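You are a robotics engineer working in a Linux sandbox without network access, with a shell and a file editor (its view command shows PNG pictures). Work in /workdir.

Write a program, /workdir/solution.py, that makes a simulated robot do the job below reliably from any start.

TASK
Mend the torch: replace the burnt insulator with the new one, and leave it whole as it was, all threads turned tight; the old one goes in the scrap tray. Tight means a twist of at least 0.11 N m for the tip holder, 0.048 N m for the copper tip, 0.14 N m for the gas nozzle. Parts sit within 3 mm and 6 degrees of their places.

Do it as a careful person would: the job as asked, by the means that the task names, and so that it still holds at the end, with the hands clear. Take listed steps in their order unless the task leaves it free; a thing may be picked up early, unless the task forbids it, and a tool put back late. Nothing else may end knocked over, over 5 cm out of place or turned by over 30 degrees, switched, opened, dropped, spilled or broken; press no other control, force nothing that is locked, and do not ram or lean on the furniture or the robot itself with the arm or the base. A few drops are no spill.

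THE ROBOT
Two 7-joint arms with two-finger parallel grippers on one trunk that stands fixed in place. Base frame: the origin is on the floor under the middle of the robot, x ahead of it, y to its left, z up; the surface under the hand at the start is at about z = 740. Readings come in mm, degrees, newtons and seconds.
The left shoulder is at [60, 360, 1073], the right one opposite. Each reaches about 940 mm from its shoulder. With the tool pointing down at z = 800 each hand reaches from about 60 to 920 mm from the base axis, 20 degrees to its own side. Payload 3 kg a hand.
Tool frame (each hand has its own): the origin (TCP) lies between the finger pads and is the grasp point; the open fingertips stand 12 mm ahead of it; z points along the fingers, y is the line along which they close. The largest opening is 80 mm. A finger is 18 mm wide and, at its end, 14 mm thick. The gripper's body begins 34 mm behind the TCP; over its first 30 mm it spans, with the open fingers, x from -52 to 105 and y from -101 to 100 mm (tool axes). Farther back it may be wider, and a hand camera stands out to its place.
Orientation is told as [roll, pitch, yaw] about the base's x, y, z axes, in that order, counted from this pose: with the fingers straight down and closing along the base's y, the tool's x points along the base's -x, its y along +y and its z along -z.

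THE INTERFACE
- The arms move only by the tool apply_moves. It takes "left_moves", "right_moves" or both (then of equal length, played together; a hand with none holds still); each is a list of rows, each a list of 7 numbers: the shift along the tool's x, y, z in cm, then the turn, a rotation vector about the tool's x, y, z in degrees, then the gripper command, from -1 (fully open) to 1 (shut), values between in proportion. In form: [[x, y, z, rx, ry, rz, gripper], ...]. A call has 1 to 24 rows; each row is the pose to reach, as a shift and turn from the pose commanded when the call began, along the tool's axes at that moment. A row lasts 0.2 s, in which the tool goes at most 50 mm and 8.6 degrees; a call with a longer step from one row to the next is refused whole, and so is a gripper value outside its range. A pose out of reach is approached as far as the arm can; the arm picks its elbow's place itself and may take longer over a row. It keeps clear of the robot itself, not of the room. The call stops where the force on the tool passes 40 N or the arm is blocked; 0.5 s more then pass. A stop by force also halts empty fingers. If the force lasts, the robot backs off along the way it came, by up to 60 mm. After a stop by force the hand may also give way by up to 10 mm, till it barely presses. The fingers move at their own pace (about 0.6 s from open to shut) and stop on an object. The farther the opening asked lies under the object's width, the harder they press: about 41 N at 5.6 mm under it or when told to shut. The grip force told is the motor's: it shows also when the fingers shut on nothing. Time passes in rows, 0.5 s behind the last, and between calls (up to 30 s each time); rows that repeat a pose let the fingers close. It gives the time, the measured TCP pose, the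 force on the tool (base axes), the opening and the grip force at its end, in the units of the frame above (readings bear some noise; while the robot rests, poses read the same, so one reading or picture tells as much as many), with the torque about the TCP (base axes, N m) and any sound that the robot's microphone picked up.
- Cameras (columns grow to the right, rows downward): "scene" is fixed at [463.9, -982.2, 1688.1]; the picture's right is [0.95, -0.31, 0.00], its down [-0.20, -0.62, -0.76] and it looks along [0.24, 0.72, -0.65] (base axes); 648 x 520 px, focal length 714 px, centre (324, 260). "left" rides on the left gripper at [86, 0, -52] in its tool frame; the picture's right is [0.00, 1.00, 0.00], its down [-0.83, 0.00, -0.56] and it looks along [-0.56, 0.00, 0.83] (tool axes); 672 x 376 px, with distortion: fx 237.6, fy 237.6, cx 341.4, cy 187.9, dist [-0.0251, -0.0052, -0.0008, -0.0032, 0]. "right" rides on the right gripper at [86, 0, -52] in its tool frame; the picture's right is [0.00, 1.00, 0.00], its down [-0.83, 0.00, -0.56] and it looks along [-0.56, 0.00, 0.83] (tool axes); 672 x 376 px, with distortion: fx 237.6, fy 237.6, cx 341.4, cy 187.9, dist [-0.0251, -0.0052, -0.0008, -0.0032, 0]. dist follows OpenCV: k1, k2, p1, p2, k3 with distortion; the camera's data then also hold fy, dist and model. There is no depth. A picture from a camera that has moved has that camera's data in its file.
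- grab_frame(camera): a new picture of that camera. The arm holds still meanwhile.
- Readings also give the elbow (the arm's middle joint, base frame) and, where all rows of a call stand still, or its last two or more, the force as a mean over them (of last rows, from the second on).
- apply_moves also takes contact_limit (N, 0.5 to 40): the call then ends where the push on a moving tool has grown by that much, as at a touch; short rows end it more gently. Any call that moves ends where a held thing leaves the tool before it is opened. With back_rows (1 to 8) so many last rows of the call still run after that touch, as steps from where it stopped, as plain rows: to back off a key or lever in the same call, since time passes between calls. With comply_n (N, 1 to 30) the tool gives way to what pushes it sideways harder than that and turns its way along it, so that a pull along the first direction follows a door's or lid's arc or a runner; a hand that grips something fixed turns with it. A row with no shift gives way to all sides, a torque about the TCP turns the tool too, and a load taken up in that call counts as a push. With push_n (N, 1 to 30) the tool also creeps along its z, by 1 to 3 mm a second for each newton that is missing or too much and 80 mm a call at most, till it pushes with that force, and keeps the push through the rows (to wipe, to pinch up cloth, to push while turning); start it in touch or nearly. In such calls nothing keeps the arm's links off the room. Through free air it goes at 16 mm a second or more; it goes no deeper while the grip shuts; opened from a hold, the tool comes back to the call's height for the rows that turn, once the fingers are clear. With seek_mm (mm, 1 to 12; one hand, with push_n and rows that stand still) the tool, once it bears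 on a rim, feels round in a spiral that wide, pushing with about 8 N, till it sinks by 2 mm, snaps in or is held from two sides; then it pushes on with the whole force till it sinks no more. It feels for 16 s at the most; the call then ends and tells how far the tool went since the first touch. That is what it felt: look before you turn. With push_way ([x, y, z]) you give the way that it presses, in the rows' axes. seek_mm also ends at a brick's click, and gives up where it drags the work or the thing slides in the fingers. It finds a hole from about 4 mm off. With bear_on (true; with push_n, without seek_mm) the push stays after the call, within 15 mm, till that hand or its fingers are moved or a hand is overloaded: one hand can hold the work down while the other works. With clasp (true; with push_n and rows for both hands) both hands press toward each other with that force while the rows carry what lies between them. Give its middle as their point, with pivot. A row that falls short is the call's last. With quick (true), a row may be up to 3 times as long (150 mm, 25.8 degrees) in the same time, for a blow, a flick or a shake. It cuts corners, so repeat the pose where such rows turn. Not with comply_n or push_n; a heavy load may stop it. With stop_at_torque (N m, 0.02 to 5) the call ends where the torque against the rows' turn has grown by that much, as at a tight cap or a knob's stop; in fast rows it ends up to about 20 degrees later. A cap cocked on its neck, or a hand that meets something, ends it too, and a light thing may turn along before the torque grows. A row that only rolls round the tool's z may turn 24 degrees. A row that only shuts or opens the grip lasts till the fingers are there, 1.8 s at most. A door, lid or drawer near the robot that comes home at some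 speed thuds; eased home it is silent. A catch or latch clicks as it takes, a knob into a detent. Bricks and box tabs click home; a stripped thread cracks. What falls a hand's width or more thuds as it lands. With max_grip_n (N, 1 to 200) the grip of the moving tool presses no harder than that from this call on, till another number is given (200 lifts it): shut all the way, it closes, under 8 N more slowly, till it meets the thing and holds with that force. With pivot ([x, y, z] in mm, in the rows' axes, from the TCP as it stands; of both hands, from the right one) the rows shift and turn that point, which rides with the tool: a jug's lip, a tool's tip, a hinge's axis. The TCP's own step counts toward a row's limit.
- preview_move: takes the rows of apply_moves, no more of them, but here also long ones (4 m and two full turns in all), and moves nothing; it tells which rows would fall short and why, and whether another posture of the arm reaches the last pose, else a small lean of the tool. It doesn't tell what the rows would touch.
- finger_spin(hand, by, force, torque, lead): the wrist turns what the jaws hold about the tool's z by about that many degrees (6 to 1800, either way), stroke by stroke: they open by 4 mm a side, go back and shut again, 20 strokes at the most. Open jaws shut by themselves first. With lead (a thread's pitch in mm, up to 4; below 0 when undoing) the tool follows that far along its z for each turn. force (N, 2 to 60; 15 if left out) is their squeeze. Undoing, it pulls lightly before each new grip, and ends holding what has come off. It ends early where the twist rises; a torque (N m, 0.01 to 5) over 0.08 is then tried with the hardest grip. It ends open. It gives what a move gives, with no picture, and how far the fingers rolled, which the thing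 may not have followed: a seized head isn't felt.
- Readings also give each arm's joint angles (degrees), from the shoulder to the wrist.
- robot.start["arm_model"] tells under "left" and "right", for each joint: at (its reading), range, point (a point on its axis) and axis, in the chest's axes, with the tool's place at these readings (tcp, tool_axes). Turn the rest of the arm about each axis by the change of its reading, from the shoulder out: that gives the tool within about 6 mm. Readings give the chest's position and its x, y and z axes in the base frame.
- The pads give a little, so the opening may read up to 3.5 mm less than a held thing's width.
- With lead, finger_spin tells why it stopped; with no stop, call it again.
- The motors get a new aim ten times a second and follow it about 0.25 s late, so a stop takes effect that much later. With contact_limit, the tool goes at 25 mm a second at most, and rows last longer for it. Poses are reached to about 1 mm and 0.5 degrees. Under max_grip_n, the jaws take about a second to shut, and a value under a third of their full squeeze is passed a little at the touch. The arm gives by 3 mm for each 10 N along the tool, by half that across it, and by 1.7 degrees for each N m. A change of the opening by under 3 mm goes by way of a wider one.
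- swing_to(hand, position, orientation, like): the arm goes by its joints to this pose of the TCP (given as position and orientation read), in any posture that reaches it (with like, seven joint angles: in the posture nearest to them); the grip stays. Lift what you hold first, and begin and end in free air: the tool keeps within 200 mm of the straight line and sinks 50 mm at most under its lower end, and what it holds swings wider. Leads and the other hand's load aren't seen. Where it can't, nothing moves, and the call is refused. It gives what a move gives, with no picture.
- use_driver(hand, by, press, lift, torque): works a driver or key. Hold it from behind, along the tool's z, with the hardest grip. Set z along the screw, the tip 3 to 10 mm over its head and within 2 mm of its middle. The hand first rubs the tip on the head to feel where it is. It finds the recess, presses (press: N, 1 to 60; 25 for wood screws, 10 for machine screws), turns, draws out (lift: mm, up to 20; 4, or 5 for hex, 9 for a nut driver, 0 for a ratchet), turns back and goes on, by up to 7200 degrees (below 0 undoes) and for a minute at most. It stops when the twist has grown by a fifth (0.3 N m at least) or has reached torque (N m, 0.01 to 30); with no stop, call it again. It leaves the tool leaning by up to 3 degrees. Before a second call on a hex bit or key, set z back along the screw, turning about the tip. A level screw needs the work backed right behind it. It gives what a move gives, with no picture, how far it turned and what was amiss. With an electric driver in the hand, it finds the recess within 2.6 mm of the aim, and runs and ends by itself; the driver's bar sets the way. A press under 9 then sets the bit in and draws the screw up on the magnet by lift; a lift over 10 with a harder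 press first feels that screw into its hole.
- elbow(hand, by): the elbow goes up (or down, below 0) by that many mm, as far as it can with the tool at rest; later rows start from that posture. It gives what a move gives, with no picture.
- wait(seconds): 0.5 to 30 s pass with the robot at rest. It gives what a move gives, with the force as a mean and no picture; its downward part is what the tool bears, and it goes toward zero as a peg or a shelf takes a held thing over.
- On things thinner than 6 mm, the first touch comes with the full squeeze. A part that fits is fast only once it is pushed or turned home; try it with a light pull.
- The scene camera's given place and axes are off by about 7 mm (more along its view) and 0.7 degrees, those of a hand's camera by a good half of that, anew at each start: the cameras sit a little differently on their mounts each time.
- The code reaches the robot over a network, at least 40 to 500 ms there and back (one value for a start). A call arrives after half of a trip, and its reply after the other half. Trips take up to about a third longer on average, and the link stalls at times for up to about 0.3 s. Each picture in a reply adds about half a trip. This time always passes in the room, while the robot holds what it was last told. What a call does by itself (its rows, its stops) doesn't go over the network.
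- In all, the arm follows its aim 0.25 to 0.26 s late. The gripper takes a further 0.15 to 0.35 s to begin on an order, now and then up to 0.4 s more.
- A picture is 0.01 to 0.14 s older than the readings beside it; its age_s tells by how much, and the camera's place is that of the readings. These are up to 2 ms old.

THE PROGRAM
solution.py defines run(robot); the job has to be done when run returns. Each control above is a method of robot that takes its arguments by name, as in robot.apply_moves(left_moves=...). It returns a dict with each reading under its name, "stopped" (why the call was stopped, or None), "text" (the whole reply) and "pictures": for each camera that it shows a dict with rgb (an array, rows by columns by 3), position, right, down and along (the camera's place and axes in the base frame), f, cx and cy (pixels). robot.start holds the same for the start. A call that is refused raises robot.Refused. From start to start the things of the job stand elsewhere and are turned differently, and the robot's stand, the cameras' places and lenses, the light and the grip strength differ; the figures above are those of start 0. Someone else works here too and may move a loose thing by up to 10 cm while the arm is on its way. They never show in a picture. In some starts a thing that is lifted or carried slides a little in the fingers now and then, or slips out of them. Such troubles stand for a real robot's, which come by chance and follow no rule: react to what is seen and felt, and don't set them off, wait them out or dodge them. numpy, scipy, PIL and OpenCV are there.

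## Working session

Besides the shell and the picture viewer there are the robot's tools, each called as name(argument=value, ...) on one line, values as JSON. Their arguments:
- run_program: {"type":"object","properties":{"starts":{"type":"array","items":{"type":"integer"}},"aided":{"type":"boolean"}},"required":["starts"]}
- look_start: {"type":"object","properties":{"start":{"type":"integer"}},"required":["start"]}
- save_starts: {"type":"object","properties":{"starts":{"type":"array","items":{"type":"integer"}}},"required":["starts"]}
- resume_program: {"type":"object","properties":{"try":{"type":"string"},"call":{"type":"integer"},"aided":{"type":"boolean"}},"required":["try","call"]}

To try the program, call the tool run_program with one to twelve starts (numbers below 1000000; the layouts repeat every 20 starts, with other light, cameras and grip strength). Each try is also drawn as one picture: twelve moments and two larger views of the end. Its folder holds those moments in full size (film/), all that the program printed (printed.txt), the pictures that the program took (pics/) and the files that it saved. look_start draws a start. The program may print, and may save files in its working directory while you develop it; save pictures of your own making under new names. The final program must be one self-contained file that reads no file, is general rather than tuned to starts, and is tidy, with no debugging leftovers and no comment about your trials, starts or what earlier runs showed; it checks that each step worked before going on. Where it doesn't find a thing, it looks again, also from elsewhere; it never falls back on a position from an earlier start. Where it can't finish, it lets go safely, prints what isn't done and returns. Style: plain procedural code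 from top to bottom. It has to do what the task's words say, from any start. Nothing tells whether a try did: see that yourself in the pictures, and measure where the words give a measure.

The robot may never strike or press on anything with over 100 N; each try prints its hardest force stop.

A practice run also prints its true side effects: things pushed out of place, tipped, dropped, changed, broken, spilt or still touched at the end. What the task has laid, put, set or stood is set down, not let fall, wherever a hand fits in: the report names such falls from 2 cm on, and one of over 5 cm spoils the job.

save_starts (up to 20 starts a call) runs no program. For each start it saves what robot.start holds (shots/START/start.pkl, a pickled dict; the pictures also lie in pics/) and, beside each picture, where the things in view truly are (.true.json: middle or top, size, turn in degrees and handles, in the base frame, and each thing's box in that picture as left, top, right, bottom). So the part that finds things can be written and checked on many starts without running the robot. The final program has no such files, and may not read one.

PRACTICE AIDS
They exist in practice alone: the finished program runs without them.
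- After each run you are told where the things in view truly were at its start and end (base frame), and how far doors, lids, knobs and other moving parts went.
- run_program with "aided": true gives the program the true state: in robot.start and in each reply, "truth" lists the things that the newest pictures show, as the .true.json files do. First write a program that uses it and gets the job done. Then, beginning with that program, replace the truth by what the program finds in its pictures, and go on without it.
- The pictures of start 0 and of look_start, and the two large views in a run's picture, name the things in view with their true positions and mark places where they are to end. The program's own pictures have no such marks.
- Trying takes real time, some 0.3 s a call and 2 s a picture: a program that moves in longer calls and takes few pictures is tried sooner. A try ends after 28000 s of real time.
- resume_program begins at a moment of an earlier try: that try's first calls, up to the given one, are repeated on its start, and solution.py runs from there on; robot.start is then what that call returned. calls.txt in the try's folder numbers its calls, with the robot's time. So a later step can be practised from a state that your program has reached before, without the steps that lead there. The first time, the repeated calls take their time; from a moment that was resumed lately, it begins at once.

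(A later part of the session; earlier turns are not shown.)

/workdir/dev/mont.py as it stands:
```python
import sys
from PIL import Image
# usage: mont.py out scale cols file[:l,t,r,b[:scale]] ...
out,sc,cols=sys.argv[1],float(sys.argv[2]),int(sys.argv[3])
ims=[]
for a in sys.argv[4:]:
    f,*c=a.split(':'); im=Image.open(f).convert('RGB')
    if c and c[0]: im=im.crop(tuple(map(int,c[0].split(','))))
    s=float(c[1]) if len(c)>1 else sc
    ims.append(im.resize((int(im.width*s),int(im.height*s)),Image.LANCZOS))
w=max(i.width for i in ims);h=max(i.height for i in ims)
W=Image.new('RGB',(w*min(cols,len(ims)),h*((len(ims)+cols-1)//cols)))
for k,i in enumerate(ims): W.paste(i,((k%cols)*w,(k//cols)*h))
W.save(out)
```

View /tmp/c.png

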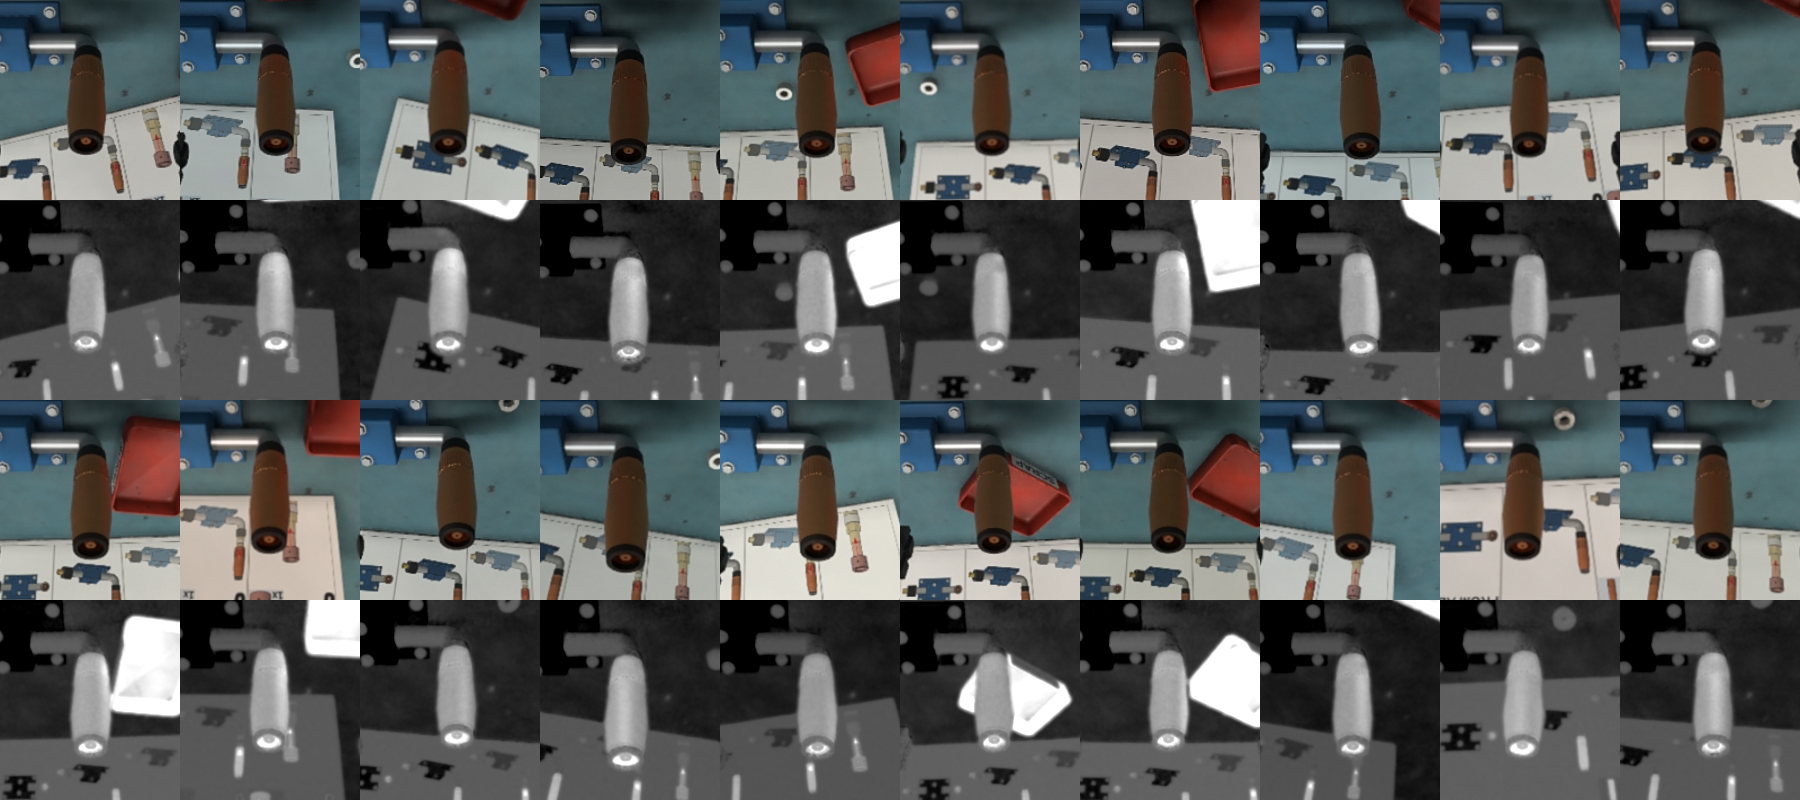

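```bash
cd /workdir/runs; python3 ../dev/mont.py /tmp/c.png 4 4 004_start0/pics/021_right.png:280,140,400,376 005_start0/pics/032_right.png:280,140,400,376 005_start0/pics/045_right.png:280,140,400,376 $(ls 008_start0/pics/*right.png | tail -7 | head -1):280,140,400,376; for f in 005_start0/pics/032_right 005_start0/pics/045_right 005_start0/pics/048_right; do cat $f.json | cut -c1-140; echo; done
```

```text
{"position": [533.8, -103.3, 851.4], "right": [-0.0016, 1.0, 0.0009], "down": [0.827, 0.0008, 0.5621], "along": [0.5621, 0.0016, -0.827], "f

{"position": [672.4, -99.2, 907.9], "right": [-0.0016, 1.0, 0.0005], "down": [0.8269, 0.001, 0.5623], "along": [0.5623, 0.0014, -0.8269], "f

{"position": [672.9, -99.5, 962.3], "right": [-0.0009, 1.0, 0.0006], "down": [0.8268, 0.0004, 0.5625], "along": [0.5625, 0.001, -0.8268], "f
```

View /tmp/c.png

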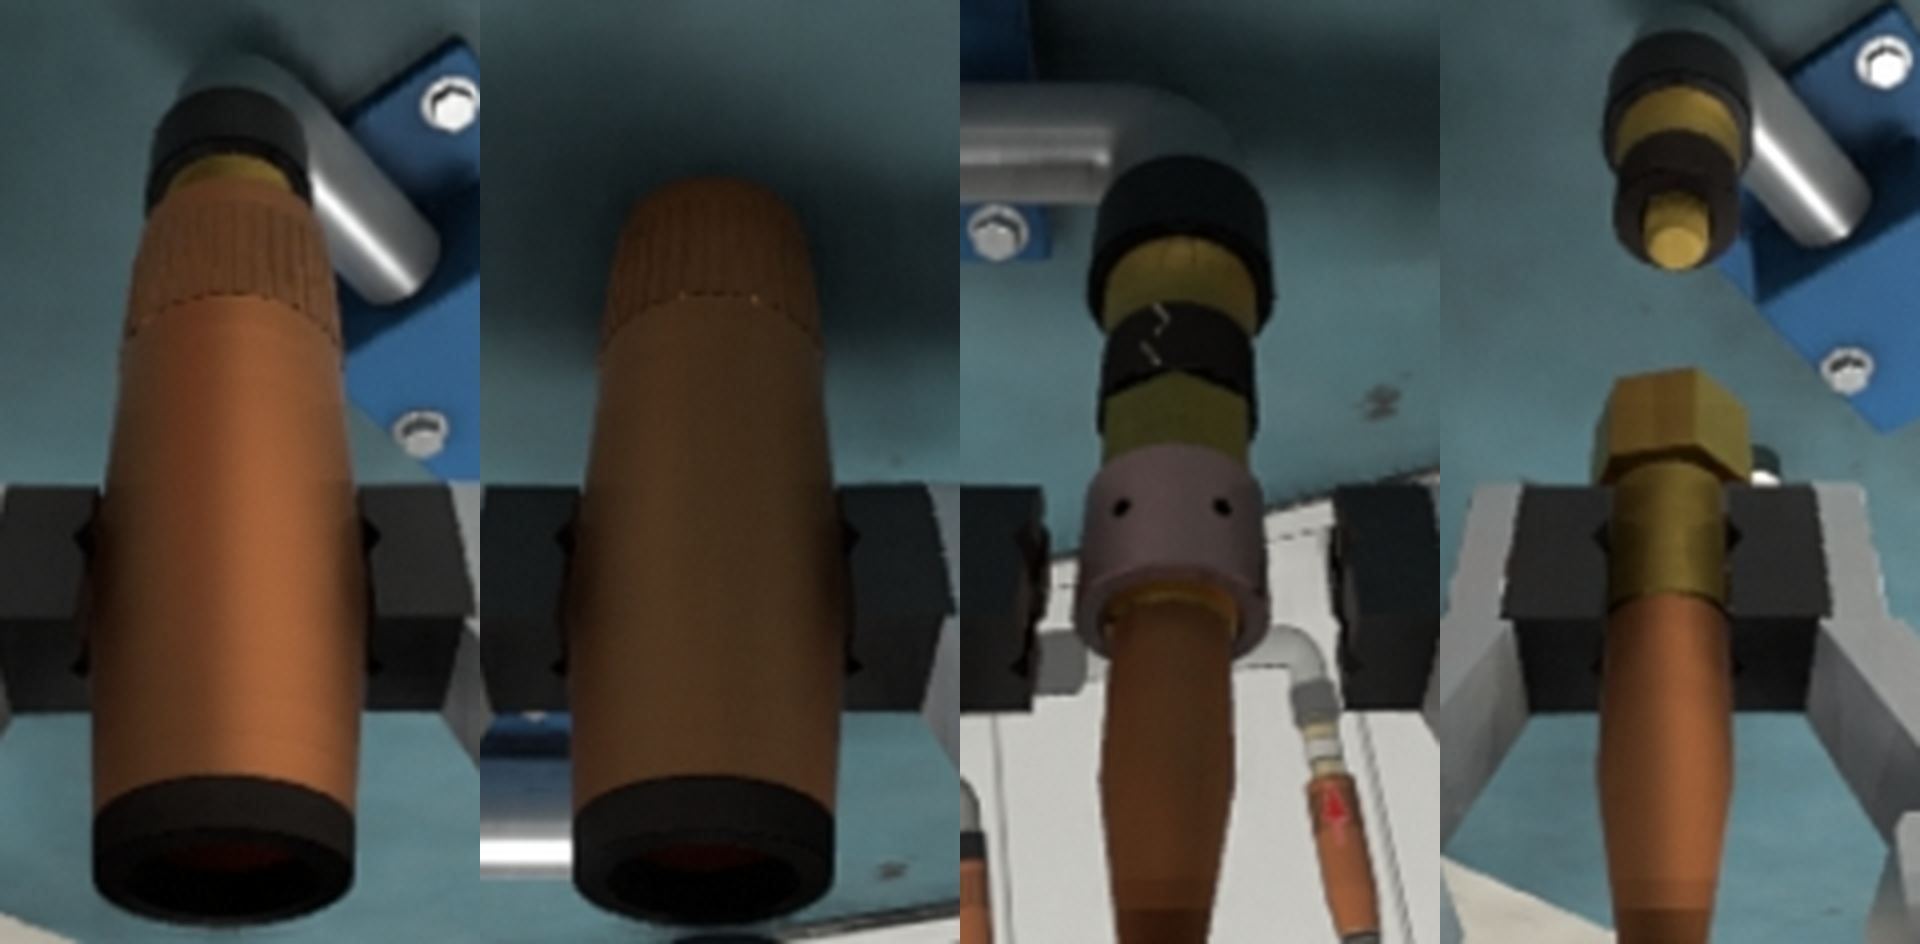

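```bash
cd /workdir/dev; cat > vis0.py <<'EOF'
import numpy as np, cv2, json, glob
from scipy.optimize import least_squares
from scipy.spatial.transform import Rotation
UP = np.array([0.,0,1])
def unit(v): return np.asarray(v,float)/np.linalg.norm(v)
def load(f):
    d = json.load(open(f.replace('.png','.json'))); d['rgb'] = cv2.imread(f)[...,::-1].copy(); return d
def make_view(pic):
    axes = np.array([pic['right'], pic['down'], pic['along']], float)
    K = np.array([[pic['f'],0,pic['cx']],[0,pic.get('fy',pic['f']),pic['cy']],[0,0,1.]])
    return dict(at=np.array(pic['position'],float), axes=axes, K=K, dist=np.array(pic.get('dist',np.zeros(5)),float), img=cv2.GaussianBlur(pic['rgb'].astype(np.float32),(0,0),0.6))
def shifted(v, fix):
    return dict(v, at=v['at']+v['axes'].T@fix[:3], axes=Rotation.from_rotvec(fix[3:],degrees=True).as_matrix()@v['axes'])
def project(v, P):
    q = (np.asarray(P,float)-v['at'])@v['axes'].T
    x,y = q[...,0]/q[...,2], q[...,1]/q[...,2]
    k1,k2,p1,p2,k3 = v['dist']; r2=x*x+y*y; s=1+r2*(k1+r2*(k2+r2*k3))
    xd=x*s+2*p1*x*y+p2*(r2+2*x*x); yd=y*s+p1*(r2+2*y*y)+2*p2*x*y
    return np.stack([xd*v['K'][0,0]+v['K'][0,2], yd*v['K'][1,1]+v['K'][1,2]],-1)
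def frame(v, base, axis):
    d=v['at']-base; H=d@axis; e1=d-H*axis; D=np.linalg.norm(e1); e1/=D
    return e1,np.cross(axis,e1),D,H
def edges(shape, v, base, axis):
    """list of (kind,index,t,angle)"""
    e1,e2,D,H=frame(v,base,axis); prof=np.array(shape['profile'],float); out=[]
    for i in range(len(prof)-1):
        (h0,r0),(h1,r1)=prof[i],prof[i+1]
        if h1-h0<2: continue
        c=(r0+(r1-r0)/(h1-h0)*(H-h0))/D
        if abs(c)<.95:
            n=int((h1-h0)/2)
            for t in (np.arange(n)+.5)/n:
                out+= [(0,i,t,np.arccos(c)),(0,i,t,-np.arccos(c))]
    for j,(h,r,kind) in enumerate(shape['rims']):
        whole = (kind=='top' and H>h) or (kind=='foot' and H<h)
        for a in np.radians(np.arange(-180,180,12)+6):
            if whole or np.cos(a)>r/D+.15: out.append((1,j,0,a))
    return np.array(out)
def points(shape, v, base, axis, E):
    e1,e2,D,H=frame(v,base,axis); prof=np.array(shape['profile'],float); rims=np.array([r[:2] for r in shape['rims']],float)
    k=E[:,0]==0; i=E[:,1].astype(int); hr=np.zeros((len(E),2)); slope=np.zeros((len(E),2))
    slope[k]=prof[i[k]+1]-prof[i[k]]; hr[k]=prof[i[k]]+E[k,2:3]*slope[k]; hr[~k]=rims[i[~k]]
    rad=np.cos(E[:,3:4])*e1+np.sin(E[:,3:4])*e2
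    P=base+hr[:,:1]*axis+hr[:,1:]*rad
    T=np.where(k[:,None],slope[:,:1]*axis+slope[:,1:]*rad,np.cross(axis,rad))
    return P,T/np.linalg.norm(T,axis=1,keepdims=True)
def snap(v,P,T,reach):
    uv=project(v,P); t=project(v,P+.1*T)-uv; n=np.stack([t[:,1],-t[:,0]],1); n/=np.linalg.norm(n,axis=1,keepdims=True)
    s=np.arange(-reach-.5,reach+.51,.25); g=(uv[:,None]+s[None,:,None]*n[:,None]).astype(np.float32)
    c=cv2.remap(v['img'],g[...,0],g[...,1],cv2.INTER_CUBIC)
    d=np.linalg.norm(c[:,4:]-c[:,:-4],axis=2); s=s[2:-2]
    w=np.sqrt(d)*np.exp(-.5*(s/reach)**2*.6); w[:,1:-1]*=(d[:,1:-1]>=d[:,2:])&(d[:,1:-1]>=d[:,:-2]); w[:,[0,-1]]=0
    k=np.clip(w.argmax(1),1,len(s)-2); r=np.arange(len(k)); a,b,cc=d[r,k-1],d[r,k],d[r,k+1]
    off=s[k]+.25*np.clip(.5*(a-cc)/np.minimum(a-2*b+cc,-1e-6),-1,1)
    ok=(w.max(1)>0)&(b>3)&(uv[:,0]>3)&(uv[:,0]<668)&(uv[:,1]>3)&(uv[:,1]<372)
    return uv+off[:,None]*n,n,ok*np.minimum(1,b/10)
EOF
cat > prof.py <<'EOF'
from vis0 import *
import sys
R='/workdir/runs/'
def nozzle(q): return dict(profile=[(0,q[0]),(q[6],q[1]),(q[2],q[1]),(83.4,q[3])],rims=[(0,q[0],'foot'),(q[4],q[1]+(q[3]-q[1])*(q[4]-q[2])/(83.4-q[2]),'band'),(q[5],q[3],'top')])
def holder(q): return dict(profile=[(12.5,q[0]),(28,q[0]),(28,q[1]),(q[2],q[1]),(q[3],q[4])],rims=[(0,9.1,'foot'),(q[5],q[0],'band')])
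def diff(q): return dict(profile=[(0,q[0]),(q[1],q[0])],rims=[(0,q[0],'foot'),(q[1],q[0],'top'),(q[1],q[2],'top')])
def run(items, q0s, nfix, show):
    x=np.concatenate([np.zeros(6*nfix)]+q0s); idx=np.cumsum([6*nfix]+[len(q) for q in q0s])
    def model(x,it):
        v,k,fn,j,base=it; return fn(x[idx[j]:idx[j+1]]),shifted(v,x[6*k:6*k+6]),np.array(base,float),UP
    x[:6]=[2.6,0,0,0,0,0]; x0=x.copy()
    for reach in (7,5,3,2,2):
        Es=[edges(*model(x,it)) for it in items]
        S=[snap(model(x,it)[1],*points(*model(x,it),E),reach) for it,E in zip(items,Es)]
        def res(x):
            o=[((project(model(x,it)[1],points(*model(x,it),E)[0])-s[0])*s[1]).sum(1)*s[2] for it,E,s in zip(items,Es,S)]
            return np.concatenate(o+[(x-x0)*np.r_[np.tile([.05]*3+[1]*3,nfix),[.05]*(len(x)-6*nfix)]])
        r=least_squares(res,x,loss='cauchy',f_scale=reach/5); x=r.x
        print(reach,np.round(x[:6],2),[np.round(x[idx[j]:idx[j+1]],2) for j in range(len(q0s))],np.median(abs(r.fun)))
    ims=[]
    for it,E in list(zip(items,Es))[:show]:
        m=model(x,it); uv=project(m[1],points(*m,E)[0]); c=uv.mean(0); rad=max(np.ptp(uv,axis=0))*.6; s=300/rad/2
        M=np.array([[s,0,150-c[0]*s],[0,s,150-c[1]*s]]); im=cv2.warpAffine(it[0]['img'],M,(300,300),flags=cv2.INTER_CUBIC)
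        for p in uv@M[:,:2].T+M[:,2]: cv2.circle(im,(int(round(p[0])),int(round(p[1]))),1,(0,255,0),-1)
        ims.append(im)
    while len(ims)%6: ims.append(ims[0]*0)
    cv2.imwrite('/tmp/c.png',np.vstack([np.hstack(ims[i:i+6]) for i in range(0,len(ims),6)])[...,::-1])
V=lambda f: make_view(load(R+f+'.png'))
ax=lambda z:(760,-100,z)
items=[(V(f),0,nozzle,0,ax(806)) for f in ['002_start0/pics/002_right','002_start0/pics/005_right','002_start0/pics/009_right','012_start0/pics/012_right','012_start0/pics/014_right']]
items+=[(V('002_start0/pics/012_right'),0,nozzle,0,ax(807.9))]
items+=[(V('005_start0/pics/'+f+'_right'),0,holder,1,ax(830)) for f in ('048','065')]
items+=[(V('005_start0/pics/'+f+'_right'),0,diff,2,ax(842)) for f in ('036','045')]
items+=[(V(f),0,diff,3,(674,-246,740)) for f in ['004_start0/pics/015_right','012_start0/pics/012_right']]
run(items,[np.array([13.5,14.3,55,10.5,78,83.,6]),np.array([6.5,6,42,56,3,28.]),np.array([10,15,7.]),np.array([10,12,5.])],1,12)
EOF
python3 prof.py
```

```text
7 [ 1.85 -0.51 -3.1   0.3  -0.38 -0.05] [array([14.09, 14.27, 57.98, 10.21, 78.61, 83.46,  6.73]), array([ 6.5 ,  5.98, 41.95, 56.83,  2.72, 27.71]), array([ 9.98, 16.4 ,  7.74]), array([ 8.  , 12.41,  6.78])] 0.5533283393796276
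5 [ 1.78 -0.58 -3.6   0.27 -0.42 -0.04] [array([14.24, 14.31, 57.4 , 10.42, 78.76, 82.98,  6.43]), array([ 6.59,  6.06, 41.49, 55.63,  3.13, 27.44]), array([10.1 , 16.48,  7.83]), array([ 7.65, 12.5 ,  7.65])] 0.5157425071641193
3 [ 1.96 -0.55 -4.21  0.22 -0.38 -0.07] [array([14.32, 14.37, 56.99, 10.54, 78.94, 82.92,  5.08]), array([ 6.55,  6.09, 41.71, 55.23,  3.21, 27.58]), array([10.15, 16.74,  7.67]), array([ 7.85, 13.19,  7.73])] 0.34315375552294186
2 [ 2.06 -0.53 -4.78  0.16 -0.37 -0.12] [array([14.5 , 14.39, 57.03, 10.6 , 79.03, 82.86,  8.52]), array([ 6.5 ,  6.11, 41.68, 55.82,  3.23, 27.67]), array([10.19, 16.84,  7.43]), array([ 8.  , 13.62,  7.92])] 0.2311555082486002
2 [ 2.09 -0.48 -5.05  0.12 -0.35 -0.12] [array([14.61, 14.42, 56.59, 10.66, 79.14, 82.86, 20.12]), array([ 6.5 ,  6.11, 41.85, 55.77,  3.19, 27.98]), array([10.22, 16.94,  7.42]), array([ 8.04, 13.81,  7.86])] 0.22971368690290006[ WARN:0@6.411] global loadsave.cpp:1063 imwrite_ Unsupported depth image for selected encoder is fallbacked to CV_8U.
```

View /tmp/c.png

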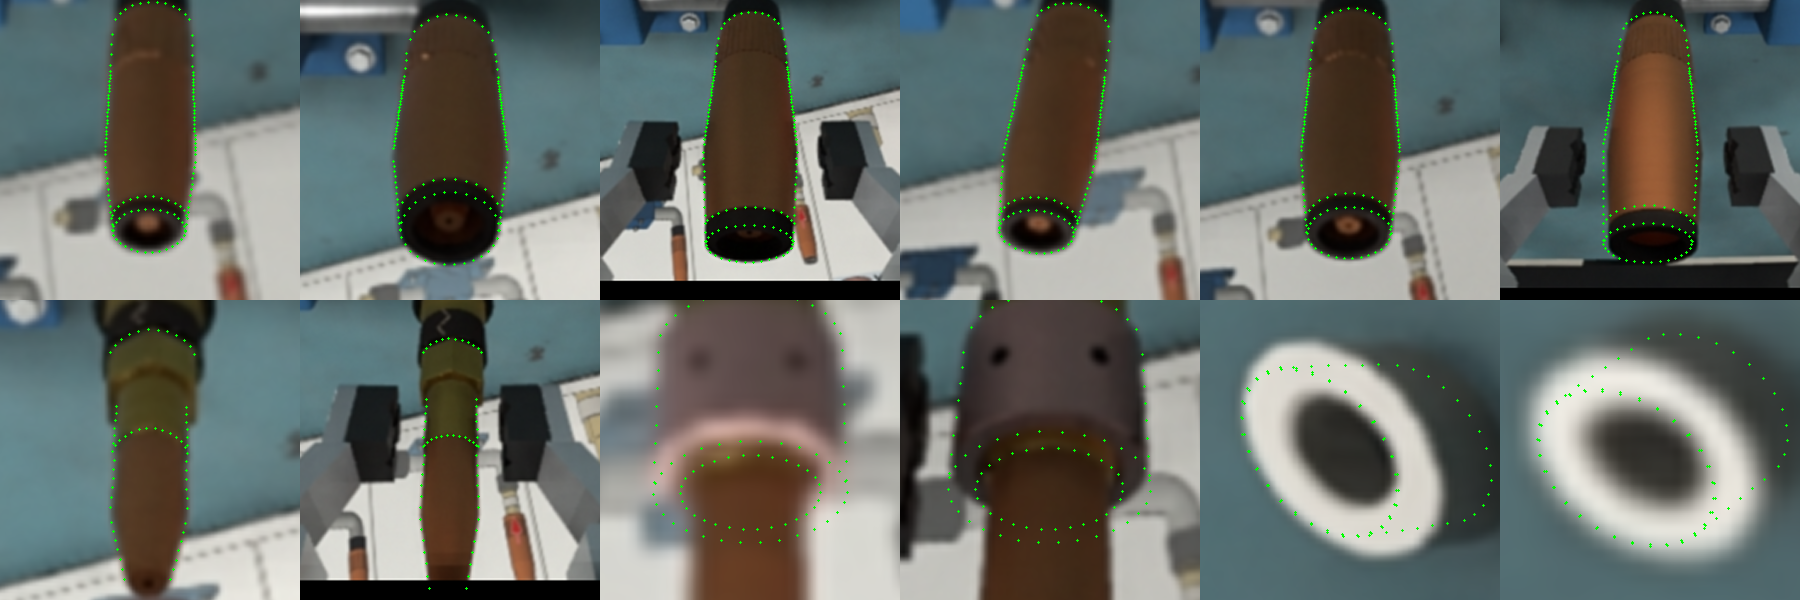

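```bash
cd /workdir; ls; ls dev runs; cat dev/lib1.py; cat dev/vis0.py; cat dev/prof.py; cat dev/mont.py
```

```text
dev
pics
runs
shots
solution.py
start0
dev:
e1.py
e10.py
e2.py
e3.py
e4.py
e5.py
e6.py
e7.py
e8.py
e9.py
lib0.py
lib1.py
mont.py
ortho.py
prof.py
vis0.py

runs:
002_start0
003_start0
004_start0
005_start0
006_start0
007_start0
008_start0
009_start0
010_start0
011_start0
012_start0
012_start1
012_start2
012_start3
012_start4
012_start5
012_start6
012_start7
012_start8
012_start9
013_start10
013_start11
013_start12
013_start13
013_start14
013_start15
013_start16
013_start17
013_start18
013_start19
014_start3
import numpy as np, cv2, json, pickle
from scipy.spatial.transform import Rotation as Rot
R0 = np.diag([-1.0, 1.0, -1.0])
S = {}
def rot(rpy): return Rot.from_euler('xyz', rpy, degrees=True).as_matrix() @ R0
def Y(a): return rot([0,0,a])
def note(r, tag=''):
    S['r'] = r
    h = S['h']
    extra = [l for l in r['text'].split('\n') if not l.startswith(('left_', 'right_', 'chest', 'time', 'right joints', 'left joints', 'stops so far'))]
    print(tag, 't', r.get('time'), r.get(h+'_position'), r.get(h+'_orientation'), 'F', r.get(h+'_mean force', r.get(h+'_ft_force')), 'T', r.get(h+'_wrist_torque'), 'op', r.get(h+'_opening'), r.get(h+'_finger_force'), (r['stopped'] or '')[:90], [e[:200] for e in extra if e != r['stopped']] or '')
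    return r
def pose():
    r, h = S['r'], S['h']
    return np.array(r[h+'_position']), rot(r[h+'_orientation'])
def sync(): S['p'], S['R'] = pose()
def g_of(w): return float(np.clip(1 - w / 40.0, -1, 1))
def play(way, tag='', **kw):
    p0, Ra = S['p'], S['R']
    rs = [[*map(float, Ra.T @ (np.array(p) - p0) / 10), *map(float, Rot.from_matrix(Ra.T @ R).as_rotvec(degrees=True)), float(g)] for p, R, g in way]
    r = note(S['robot'].apply_moves(**{S['h'] + '_moves': rs}, **kw), tag)
    S['p'], S['R'], S['g'] = np.array(way[-1][0], float), way[-1][1], way[-1][2]
    if r['stopped'] or 'push_n' in kw or 'comply_n' in kw: sync()
    return r
def go(p=None, R=None, g=None, step=40, turn=8, hold=0, tag='go', **kw):
    g = S['g'] if g is None else g
    p0, Ra = S['p'], S['R']
    p = p0 if p is None else np.array(p, float)
    R = Ra if R is None else R
    w = Rot.from_matrix(Ra.T @ R).as_rotvec()
    n = max(1, int(np.ceil(max(np.linalg.norm(p - p0) / step, np.degrees(np.linalg.norm(w)) / turn))))
    way = [(p0 + (p - p0) * k / n, Ra @ Rot.from_rotvec(w * k / n).as_matrix(), g) for k in range(1, n + 1)]
    way += [way[-1]] * hold
    for i in range(0, len(way), 24):
        r = play(way[i:i + 24], tag, **kw)
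        if r['stopped']: break
    return r
def wiggle(amps=(2, 1.5, 1, .5), d=(1,1,1)):
    p, R, g = S['p'], S['R'], S['g']
    way = []
    for a in amps: way += [(p + a*np.array(d), R, g), (p - a*np.array(d), R, g)]
    r = play(way + [(p, R, g)], 'wig'); print('   err', np.round(pose()[0] - p, 1))
    return r
def grip(g, n=1, **kw): return play([(S['p'], S['R'], g)] * n, 'grip', **kw)
def tr(r):
    print('  truth', '; '.join('%s %s y%d t%s' % (t['name'].split()[0][0] + t['name'].split()[-1][:3], [int(a) for a in t['centre']], t['yaw'], t['tilt']) for t in r['truth'] if t['name'] not in ('scrap', 'scrap tray', 'leaflet')))
def snap(cam=None):
    r = S['robot'].grab_frame(camera=cam or S['h'])
    if 'truth' in r: tr(r)
    return r
def spin(**kw):
    r = note(S['robot'].finger_spin(hand=S['h'], **kw), 'spin %s' % kw); sync(); S['g'] = g_of(r[S['h']+'_opening']) if r[S['h']+'_finger_force'] < 2 else 1
    return r
def begin(robot, h, g):
    S.update(robot=robot, h=h, r=robot.start, g=g); sync()
def settle(tol=0.35, n=5):
    goal = S['p'].copy()
    for i in range(n):
        e = goal - pose()[0]
        if np.linalg.norm(e[:2]) < tol and abs(e[2]) < 1: break
        p, R, g = S['p'], S['R'], S['g']
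        way = [(goal + e * a, R, g) for a in (1, 0.5, 0, 0)]
        play(way, 'settle')
    print('   err', np.round(pose()[0] - goal, 1), i)
def torque(n=4):
    T = [S['robot'].wait(seconds=0.5)[S['h'] + '_wrist_torque'][2] for i in range(n)]
    print('   Tz', T, round(float(np.mean(T)), 3))
def stroke(a0, a1, dz, gopen, gshut=1, turn=22, **kw):
    p = S['p'].copy(); now = S['yaw']
    way = [(p, Y(now), gopen)] * 2
    n = int(np.ceil(abs(a0 - now) / 22))
    way += [(p, Y(now + (a0 - now) * k / n), gopen) for k in range(1, n + 1)]
    way += [(p, Y(a0), gshut)] * 2
    n = int(np.ceil(abs(a1 - a0) / turn))
    way += [(p + [0, 0, dz * k / n], Y(a0 + (a1 - a0) * k / n), gshut) for k in range(1, n + 1)]
    S['yaw'] = a1
    return play(way, 'stroke', **kw)
import numpy as np, cv2, json, glob
from scipy.optimize import least_squares
from scipy.spatial.transform import Rotation
UP = np.array([0.,0,1])
def unit(v): return np.asarray(v,float)/np.linalg.norm(v)
def load(f):
    d = json.load(open(f.replace('.png','.json'))); d['rgb'] = cv2.imread(f)[...,::-1].copy(); return d
def make_view(pic):
    axes = np.array([pic['right'], pic['down'], pic['along']], float)
    K = np.array([[pic['f'],0,pic['cx']],[0,pic.get('fy',pic['f']),pic['cy']],[0,0,1.]])
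    return dict(at=np.array(pic['position'],float), axes=axes, K=K, dist=np.array(pic.get('dist',np.zeros(5)),float), img=cv2.GaussianBlur(pic['rgb'].astype(np.float32),(0,0),0.6))
def shifted(v, fix):
    return dict(v, at=v['at']+v['axes'].T@fix[:3], axes=Rotation.from_rotvec(fix[3:],degrees=True).as_matrix()@v['axes'])
def project(v, P):
    q = (np.asarray(P,float)-v['at'])@v['axes'].T
    x,y = q[...,0]/q[...,2], q[...,1]/q[...,2]
    k1,k2,p1,p2,k3 = v['dist']; r2=x*x+y*y; s=1+r2*(k1+r2*(k2+r2*k3))
    xd=x*s+2*p1*x*y+p2*(r2+2*x*x); yd=y*s+p1*(r2+2*y*y)+2*p2*x*y
    return np.stack([xd*v['K'][0,0]+v['K'][0,2], yd*v['K'][1,1]+v['K'][1,2]],-1)
def frame(v, base, axis):
    d=v['at']-base; H=d@axis; e1=d-H*axis; D=np.linalg.norm(e1); e1/=D
    return e1,np.cross(axis,e1),D,H
def edges(shape, v, base, axis):
    """list of (kind,index,t,angle)"""
    e1,e2,D,H=frame(v,base,axis); prof=np.array(shape['profile'],float); out=[]
    for i in range(len(prof)-1):
        (h0,r0),(h1,r1)=prof[i],prof[i+1]
        if h1-h0<2: continue
        c=(r0+(r1-r0)/(h1-h0)*(H-h0))/D
        if abs(c)<.95:
            n=int((h1-h0)/2)
            for t in (np.arange(n)+.5)/n:
                out+= [(0,i,t,np.arccos(c)),(0,i,t,-np.arccos(c))]
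    for j,(h,r,kind) in enumerate(shape['rims']):
        whole = (kind=='top' and H>h) or (kind=='foot' and H<h)
        for a in np.radians(np.arange(-180,180,12)+6):
            if whole or np.cos(a)>r/D+.15: out.append((1,j,0,a))
    return np.array(out)
def points(shape, v, base, axis, E):
    e1,e2,D,H=frame(v,base,axis); prof=np.array(shape['profile'],float); rims=np.array([r[:2] for r in shape['rims']],float)
    k=E[:,0]==0; i=E[:,1].astype(int); hr=np.zeros((len(E),2)); slope=np.zeros((len(E),2))
    slope[k]=prof[i[k]+1]-prof[i[k]]; hr[k]=prof[i[k]]+E[k,2:3]*slope[k]; hr[~k]=rims[i[~k]]
    rad=np.cos(E[:,3:4])*e1+np.sin(E[:,3:4])*e2
    P=base+hr[:,:1]*axis+hr[:,1:]*rad
    T=np.where(k[:,None],slope[:,:1]*axis+slope[:,1:]*rad,np.cross(axis,rad))
    return P,T/np.linalg.norm(T,axis=1,keepdims=True)
def snap(v,P,T,reach):
    uv=project(v,P); t=project(v,P+.1*T)-uv; n=np.stack([t[:,1],-t[:,0]],1); n/=np.linalg.norm(n,axis=1,keepdims=True)
    s=np.arange(-reach-.5,reach+.51,.25); g=(uv[:,None]+s[None,:,None]*n[:,None]).astype(np.float32)
    c=cv2.remap(v['img'],g[...,0],g[...,1],cv2.INTER_CUBIC)
    d=np.linalg.norm(c[:,4:]-c[:,:-4],axis=2); s=s[2:-2]
    w=np.sqrt(d)*np.exp(-.5*(s/reach)**2*.6); w[:,1:-1]*=(d[:,1:-1]>=d[:,2:])&(d[:,1:-1]>=d[:,:-2]); w[:,[0,-1]]=0
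    k=np.clip(w.argmax(1),1,len(s)-2); r=np.arange(len(k)); a,b,cc=d[r,k-1],d[r,k],d[r,k+1]
    off=s[k]+.25*np.clip(.5*(a-cc)/np.minimum(a-2*b+cc,-1e-6),-1,1)
    ok=(w.max(1)>0)&(b>3)&(uv[:,0]>3)&(uv[:,0]<668)&(uv[:,1]>3)&(uv[:,1]<372)
    return uv+off[:,None]*n,n,ok*np.minimum(1,b/10)
from vis0 import *
import sys
R='/workdir/runs/'
def nozzle(q): return dict(profile=[(0,q[0]),(q[6],q[1]),(q[2],q[1]),(83.4,q[3])],rims=[(0,q[0],'foot'),(q[4],q[1]+(q[3]-q[1])*(q[4]-q[2])/(83.4-q[2]),'band'),(q[5],q[3],'top')])
def holder(q): return dict(profile=[(12.5,q[0]),(28,q[0]),(28,q[1]),(q[2],q[1]),(q[3],q[4])],rims=[(0,9.1,'foot'),(q[5],q[0],'band')])
def diff(q): return dict(profile=[(0,q[0]),(q[1],q[0])],rims=[(0,q[0],'foot'),(q[1],q[0],'top'),(q[1],q[2],'top')])
def run(items, q0s, nfix, show):
    x=np.concatenate([np.zeros(6*nfix)]+q0s); idx=np.cumsum([6*nfix]+[len(q) for q in q0s])
    def model(x,it):
        v,k,fn,j,base=it; return fn(x[idx[j]:idx[j+1]]),shifted(v,x[6*k:6*k+6]),np.array(base,float),UP
    x[:6]=[2.6,0,0,0,0,0]; x0=x.copy()
    for reach in (7,5,3,2,2):
        Es=[edges(*model(x,it)) for it in items]
        S=[snap(model(x,it)[1],*points(*model(x,it),E),reach) for it,E in zip(items,Es)]
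        def res(x):
            o=[((project(model(x,it)[1],points(*model(x,it),E)[0])-s[0])*s[1]).sum(1)*s[2] for it,E,s in zip(items,Es,S)]
            return np.concatenate(o+[(x-x0)*np.r_[np.tile([.05]*3+[1]*3,nfix),[.05]*(len(x)-6*nfix)]])
        r=least_squares(res,x,loss='cauchy',f_scale=reach/5); x=r.x
        print(reach,np.round(x[:6],2),[np.round(x[idx[j]:idx[j+1]],2) for j in range(len(q0s))],np.median(abs(r.fun)))
    ims=[]
    for it,E in list(zip(items,Es))[:show]:
        m=model(x,it); uv=project(m[1],points(*m,E)[0]); c=uv.mean(0); rad=max(np.ptp(uv,axis=0))*.6; s=300/rad/2
        M=np.array([[s,0,150-c[0]*s],[0,s,150-c[1]*s]]); im=cv2.warpAffine(it[0]['img'],M,(300,300),flags=cv2.INTER_CUBIC)
        for p in uv@M[:,:2].T+M[:,2]: cv2.circle(im,(int(round(p[0])),int(round(p[1]))),1,(0,255,0),-1)
        ims.append(im)
    while len(ims)%6: ims.append(ims[0]*0)
    cv2.imwrite('/tmp/c.png',np.vstack([np.hstack(ims[i:i+6]) for i in range(0,len(ims),6)])[...,::-1])
V=lambda f: make_view(load(R+f+'.png'))
ax=lambda z:(760,-100,z)
items=[(V(f),0,nozzle,0,ax(806)) for f in ['002_start0/pics/002_right','002_start0/pics/005_right','002_start0/pics/009_right','012_start0/pics/012_right','012_start0/pics/014_right']]
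items+=[(V('002_start0/pics/012_right'),0,nozzle,0,ax(807.9))]
items+=[(V('005_start0/pics/'+f+'_right'),0,holder,1,ax(830)) for f in ('048','065')]
items+=[(V('005_start0/pics/'+f+'_right'),0,diff,2,ax(842)) for f in ('036','045')]
items+=[(V(f),0,diff,3,(674,-246,740)) for f in ['004_start0/pics/015_right','012_start0/pics/012_right']]
run(items,[np.array([13.5,14.3,55,10.5,78,83.,6]),np.array([6.5,6,42,56,3,28.]),np.array([10,15,7.]),np.array([10,12,5.])],1,12)
import sys
from PIL import Image
# usage: mont.py out scale cols file[:l,t,r,b[:scale]] ...
out,sc,cols=sys.argv[1],float(sys.argv[2]),int(sys.argv[3])
ims=[]
for a in sys.argv[4:]:
    f,*c=a.split(':'); im=Image.open(f).convert('RGB')
    if c and c[0]: im=im.crop(tuple(map(int,c[0].split(','))))
    s=float(c[1]) if len(c)>1 else sc
    ims.append(im.resize((int(im.width*s),int(im.height*s)),Image.LANCZOS))
w=max(i.width for i in ims);h=max(i.height for i in ims)
W=Image.new('RGB',(w*min(cols,len(ims)),h*((len(ims)+cols-1)//cols)))
for k,i in enumerate(ims): W.paste(i,((k%cols)*w,(k//cols)*h))
W.save(out)
```

```bash
cd /workdir; cat solution.py | tail -60; ls shots/0 shots/0/pics; cat shots/0/pics/*scene*.true.json | head -100; cat runs/014_start3/calls.txt | head -30
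```

```text
    r = play(way + [(p, R, g)], 'wig'); print('   err', np.round(pose()[0] - p, 1))
    return r
def grip(g, n=1, **kw): return play([(S['p'], S['R'], g)] * n, 'grip', **kw)
def tr(r):
    print('  truth', '; '.join('%s %s y%d t%s' % (t['name'].split()[0][0] + t['name'].split()[-1][:3], [int(a) for a in t['centre']], t['yaw'], t['tilt']) for t in r['truth'] if t['name'] not in ('scrap', 'scrap tray', 'leaflet')))
def snap(cam=None):
    r = S['robot'].grab_frame(camera=cam or S['h'])
    if 'truth' in r: tr(r)
    return r
def spin(**kw):
    r = note(S['robot'].finger_spin(hand=S['h'], **kw), 'spin %s' % kw); sync(); S['g'] = g_of(r[S['h']+'_opening']) if r[S['h']+'_finger_force'] < 2 else 1
    return r
def begin(robot, h, g):
    S.update(robot=robot, h=h, r=robot.start, g=g); sync()
def settle(tol=0.35, n=5):
    goal = S['p'].copy()
    for i in range(n):
        e = goal - pose()[0]
        if np.linalg.norm(e[:2]) < tol and abs(e[2]) < 1: break
        p, R, g = S['p'], S['R'], S['g']
        way = [(goal + e * a, R, g) for a in (1, 0.5, 0, 0)]
        play(way, 'settle')
    print('   err', np.round(pose()[0] - goal, 1), i)
def torque(n=4):
    T = [S['robot'].wait(seconds=0.5)[S['h'] + '_wrist_torque'][2] for i in range(n)]
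    print('   Tz', T, round(float(np.mean(T)), 3))
def stroke(a0, a1, dz, gopen, gshut=1, turn=22, **kw):
    p = S['p'].copy(); now = S['yaw']
    way = [(p, Y(now), gopen)] * 2
    n = int(np.ceil(abs(a0 - now) / 22))
    way += [(p, Y(now + (a0 - now) * k / n), gopen) for k in range(1, n + 1)]
    way += [(p, Y(a0), gshut)] * 2
    n = int(np.ceil(abs(a1 - a0) / turn))
    way += [(p + [0, 0, dz * k / n], Y(a0 + (a1 - a0) * k / n), gshut) for k in range(1, n + 1)]
    S['yaw'] = a1
    return play(way, 'stroke', **kw)
def run(robot):
    begin(robot, 'right', -1); go([520,-110,1000], Y(0)); wiggle()
    SR = dict(S)
    begin(robot, 'left', -1); go([520,300,1080], Y(0)); go(R=Y(-90), turn=20)
    go([520,170,1080], rot([0,-56,-90]))
    SL = dict(S)
    out=[]
    for yaw in (0, 90, 45, 135):
        S.update(SR); go(R=Y(yaw), turn=20); SR=dict(S)
        r = robot.grab_frame(camera='left')
        out.append((r['pictures']['left'], pose()))
    S.update(SR); go(R=Y(90), turn=20, g=0.3, hold=3)
    r = robot.grab_frame(camera='left'); out.append((r['pictures']['left'], pose()))
    pickle.dump(out, open('hand.pkl','wb'))
    # slow descents
    S.update(SL); go([450,380,1100], Y(0))
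    begin(robot,'right',0); S['r']=robot.wait(seconds=0.5); sync()
    go(R=Y(0), turn=20)
    for P in ([620,-100,900],[700,-250,860],[790,-100,950],[560,-350,830]):
        P=np.array(P,float)
        go(P+[0,0,20]); 
        for k in range(4):
            go(P+[0,0,20-5*(k+1)], step=1, tag='slow'); 
        go(P+[0,0,100], tag='up')
shots/0:
pics
start.pkl

shots/0/pics:
000_left.json
000_left.png
000_left.true.json
000_right.json
000_right.png
000_right.true.json
000_scene.json
000_scene.png
000_scene.true.json
{"time_s": 0.0, "things": [{"name": "new insulator", "centre": [674.0, -246.0, 746.0], "size": [21.0, 20.0, 12.0], "yaw": 96.0, "tilt": 0, "foot_top_z": [740.0, 752.0], "box": [307, 383, 319, 397]}, {"name": "gas nozzle", "centre": [760.0, -100.0, 847.0], "size": [29.0, 29.0, 83.0], "yaw": -90.0, "tilt": 0, "foot_top_z": [806.0, 889.0], "box": [326, 256, 343, 301]}, {"name": "scrap", "top": [766.0, 59.0, 744.0], "size": [114.0, 84.0], "yaw": -178.0}, {"name": "scrap tray", "centre": [766.0, 59.0, 755.0], "size": [120.0, 90.0, 30.0], "yaw": -178.0, "tilt": 0, "foot_top_z": [740.0, 770.0], "box": [278, 236, 347, 285]}]}1 2.0 s apply_moves
2 4.4 s apply_moves
3 6.2 s apply_moves
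4 7.8 s apply_moves
5 10.1 s apply_moves
6 11.0 s apply_moves
7 11.1 s grab_frame
8 12.7 s apply_moves
9 12.8 s grab_frame
10 14.1 s apply_moves
11 14.2 s grab_frame
12 15.8 s apply_moves
13 15.9 s grab_frame
14 17.8 s apply_moves
15 18.1 s grab_frame
16 21.5 s apply_moves
17 22.6 s wait
18 24.2 s apply_moves
19 25.6 s apply_moves
20 27.2 s apply_moves
21 28.8 s apply_moves
22 30.4 s apply_moves
23 32.0 s apply_moves
24 33.2 s apply_moves
25 35.0 s apply_moves
26 36.7 s apply_moves
27 38.3 s apply_moves
28 39.9 s apply_moves
29 41.5 s apply_moves
30 42.7 s apply_moves
```

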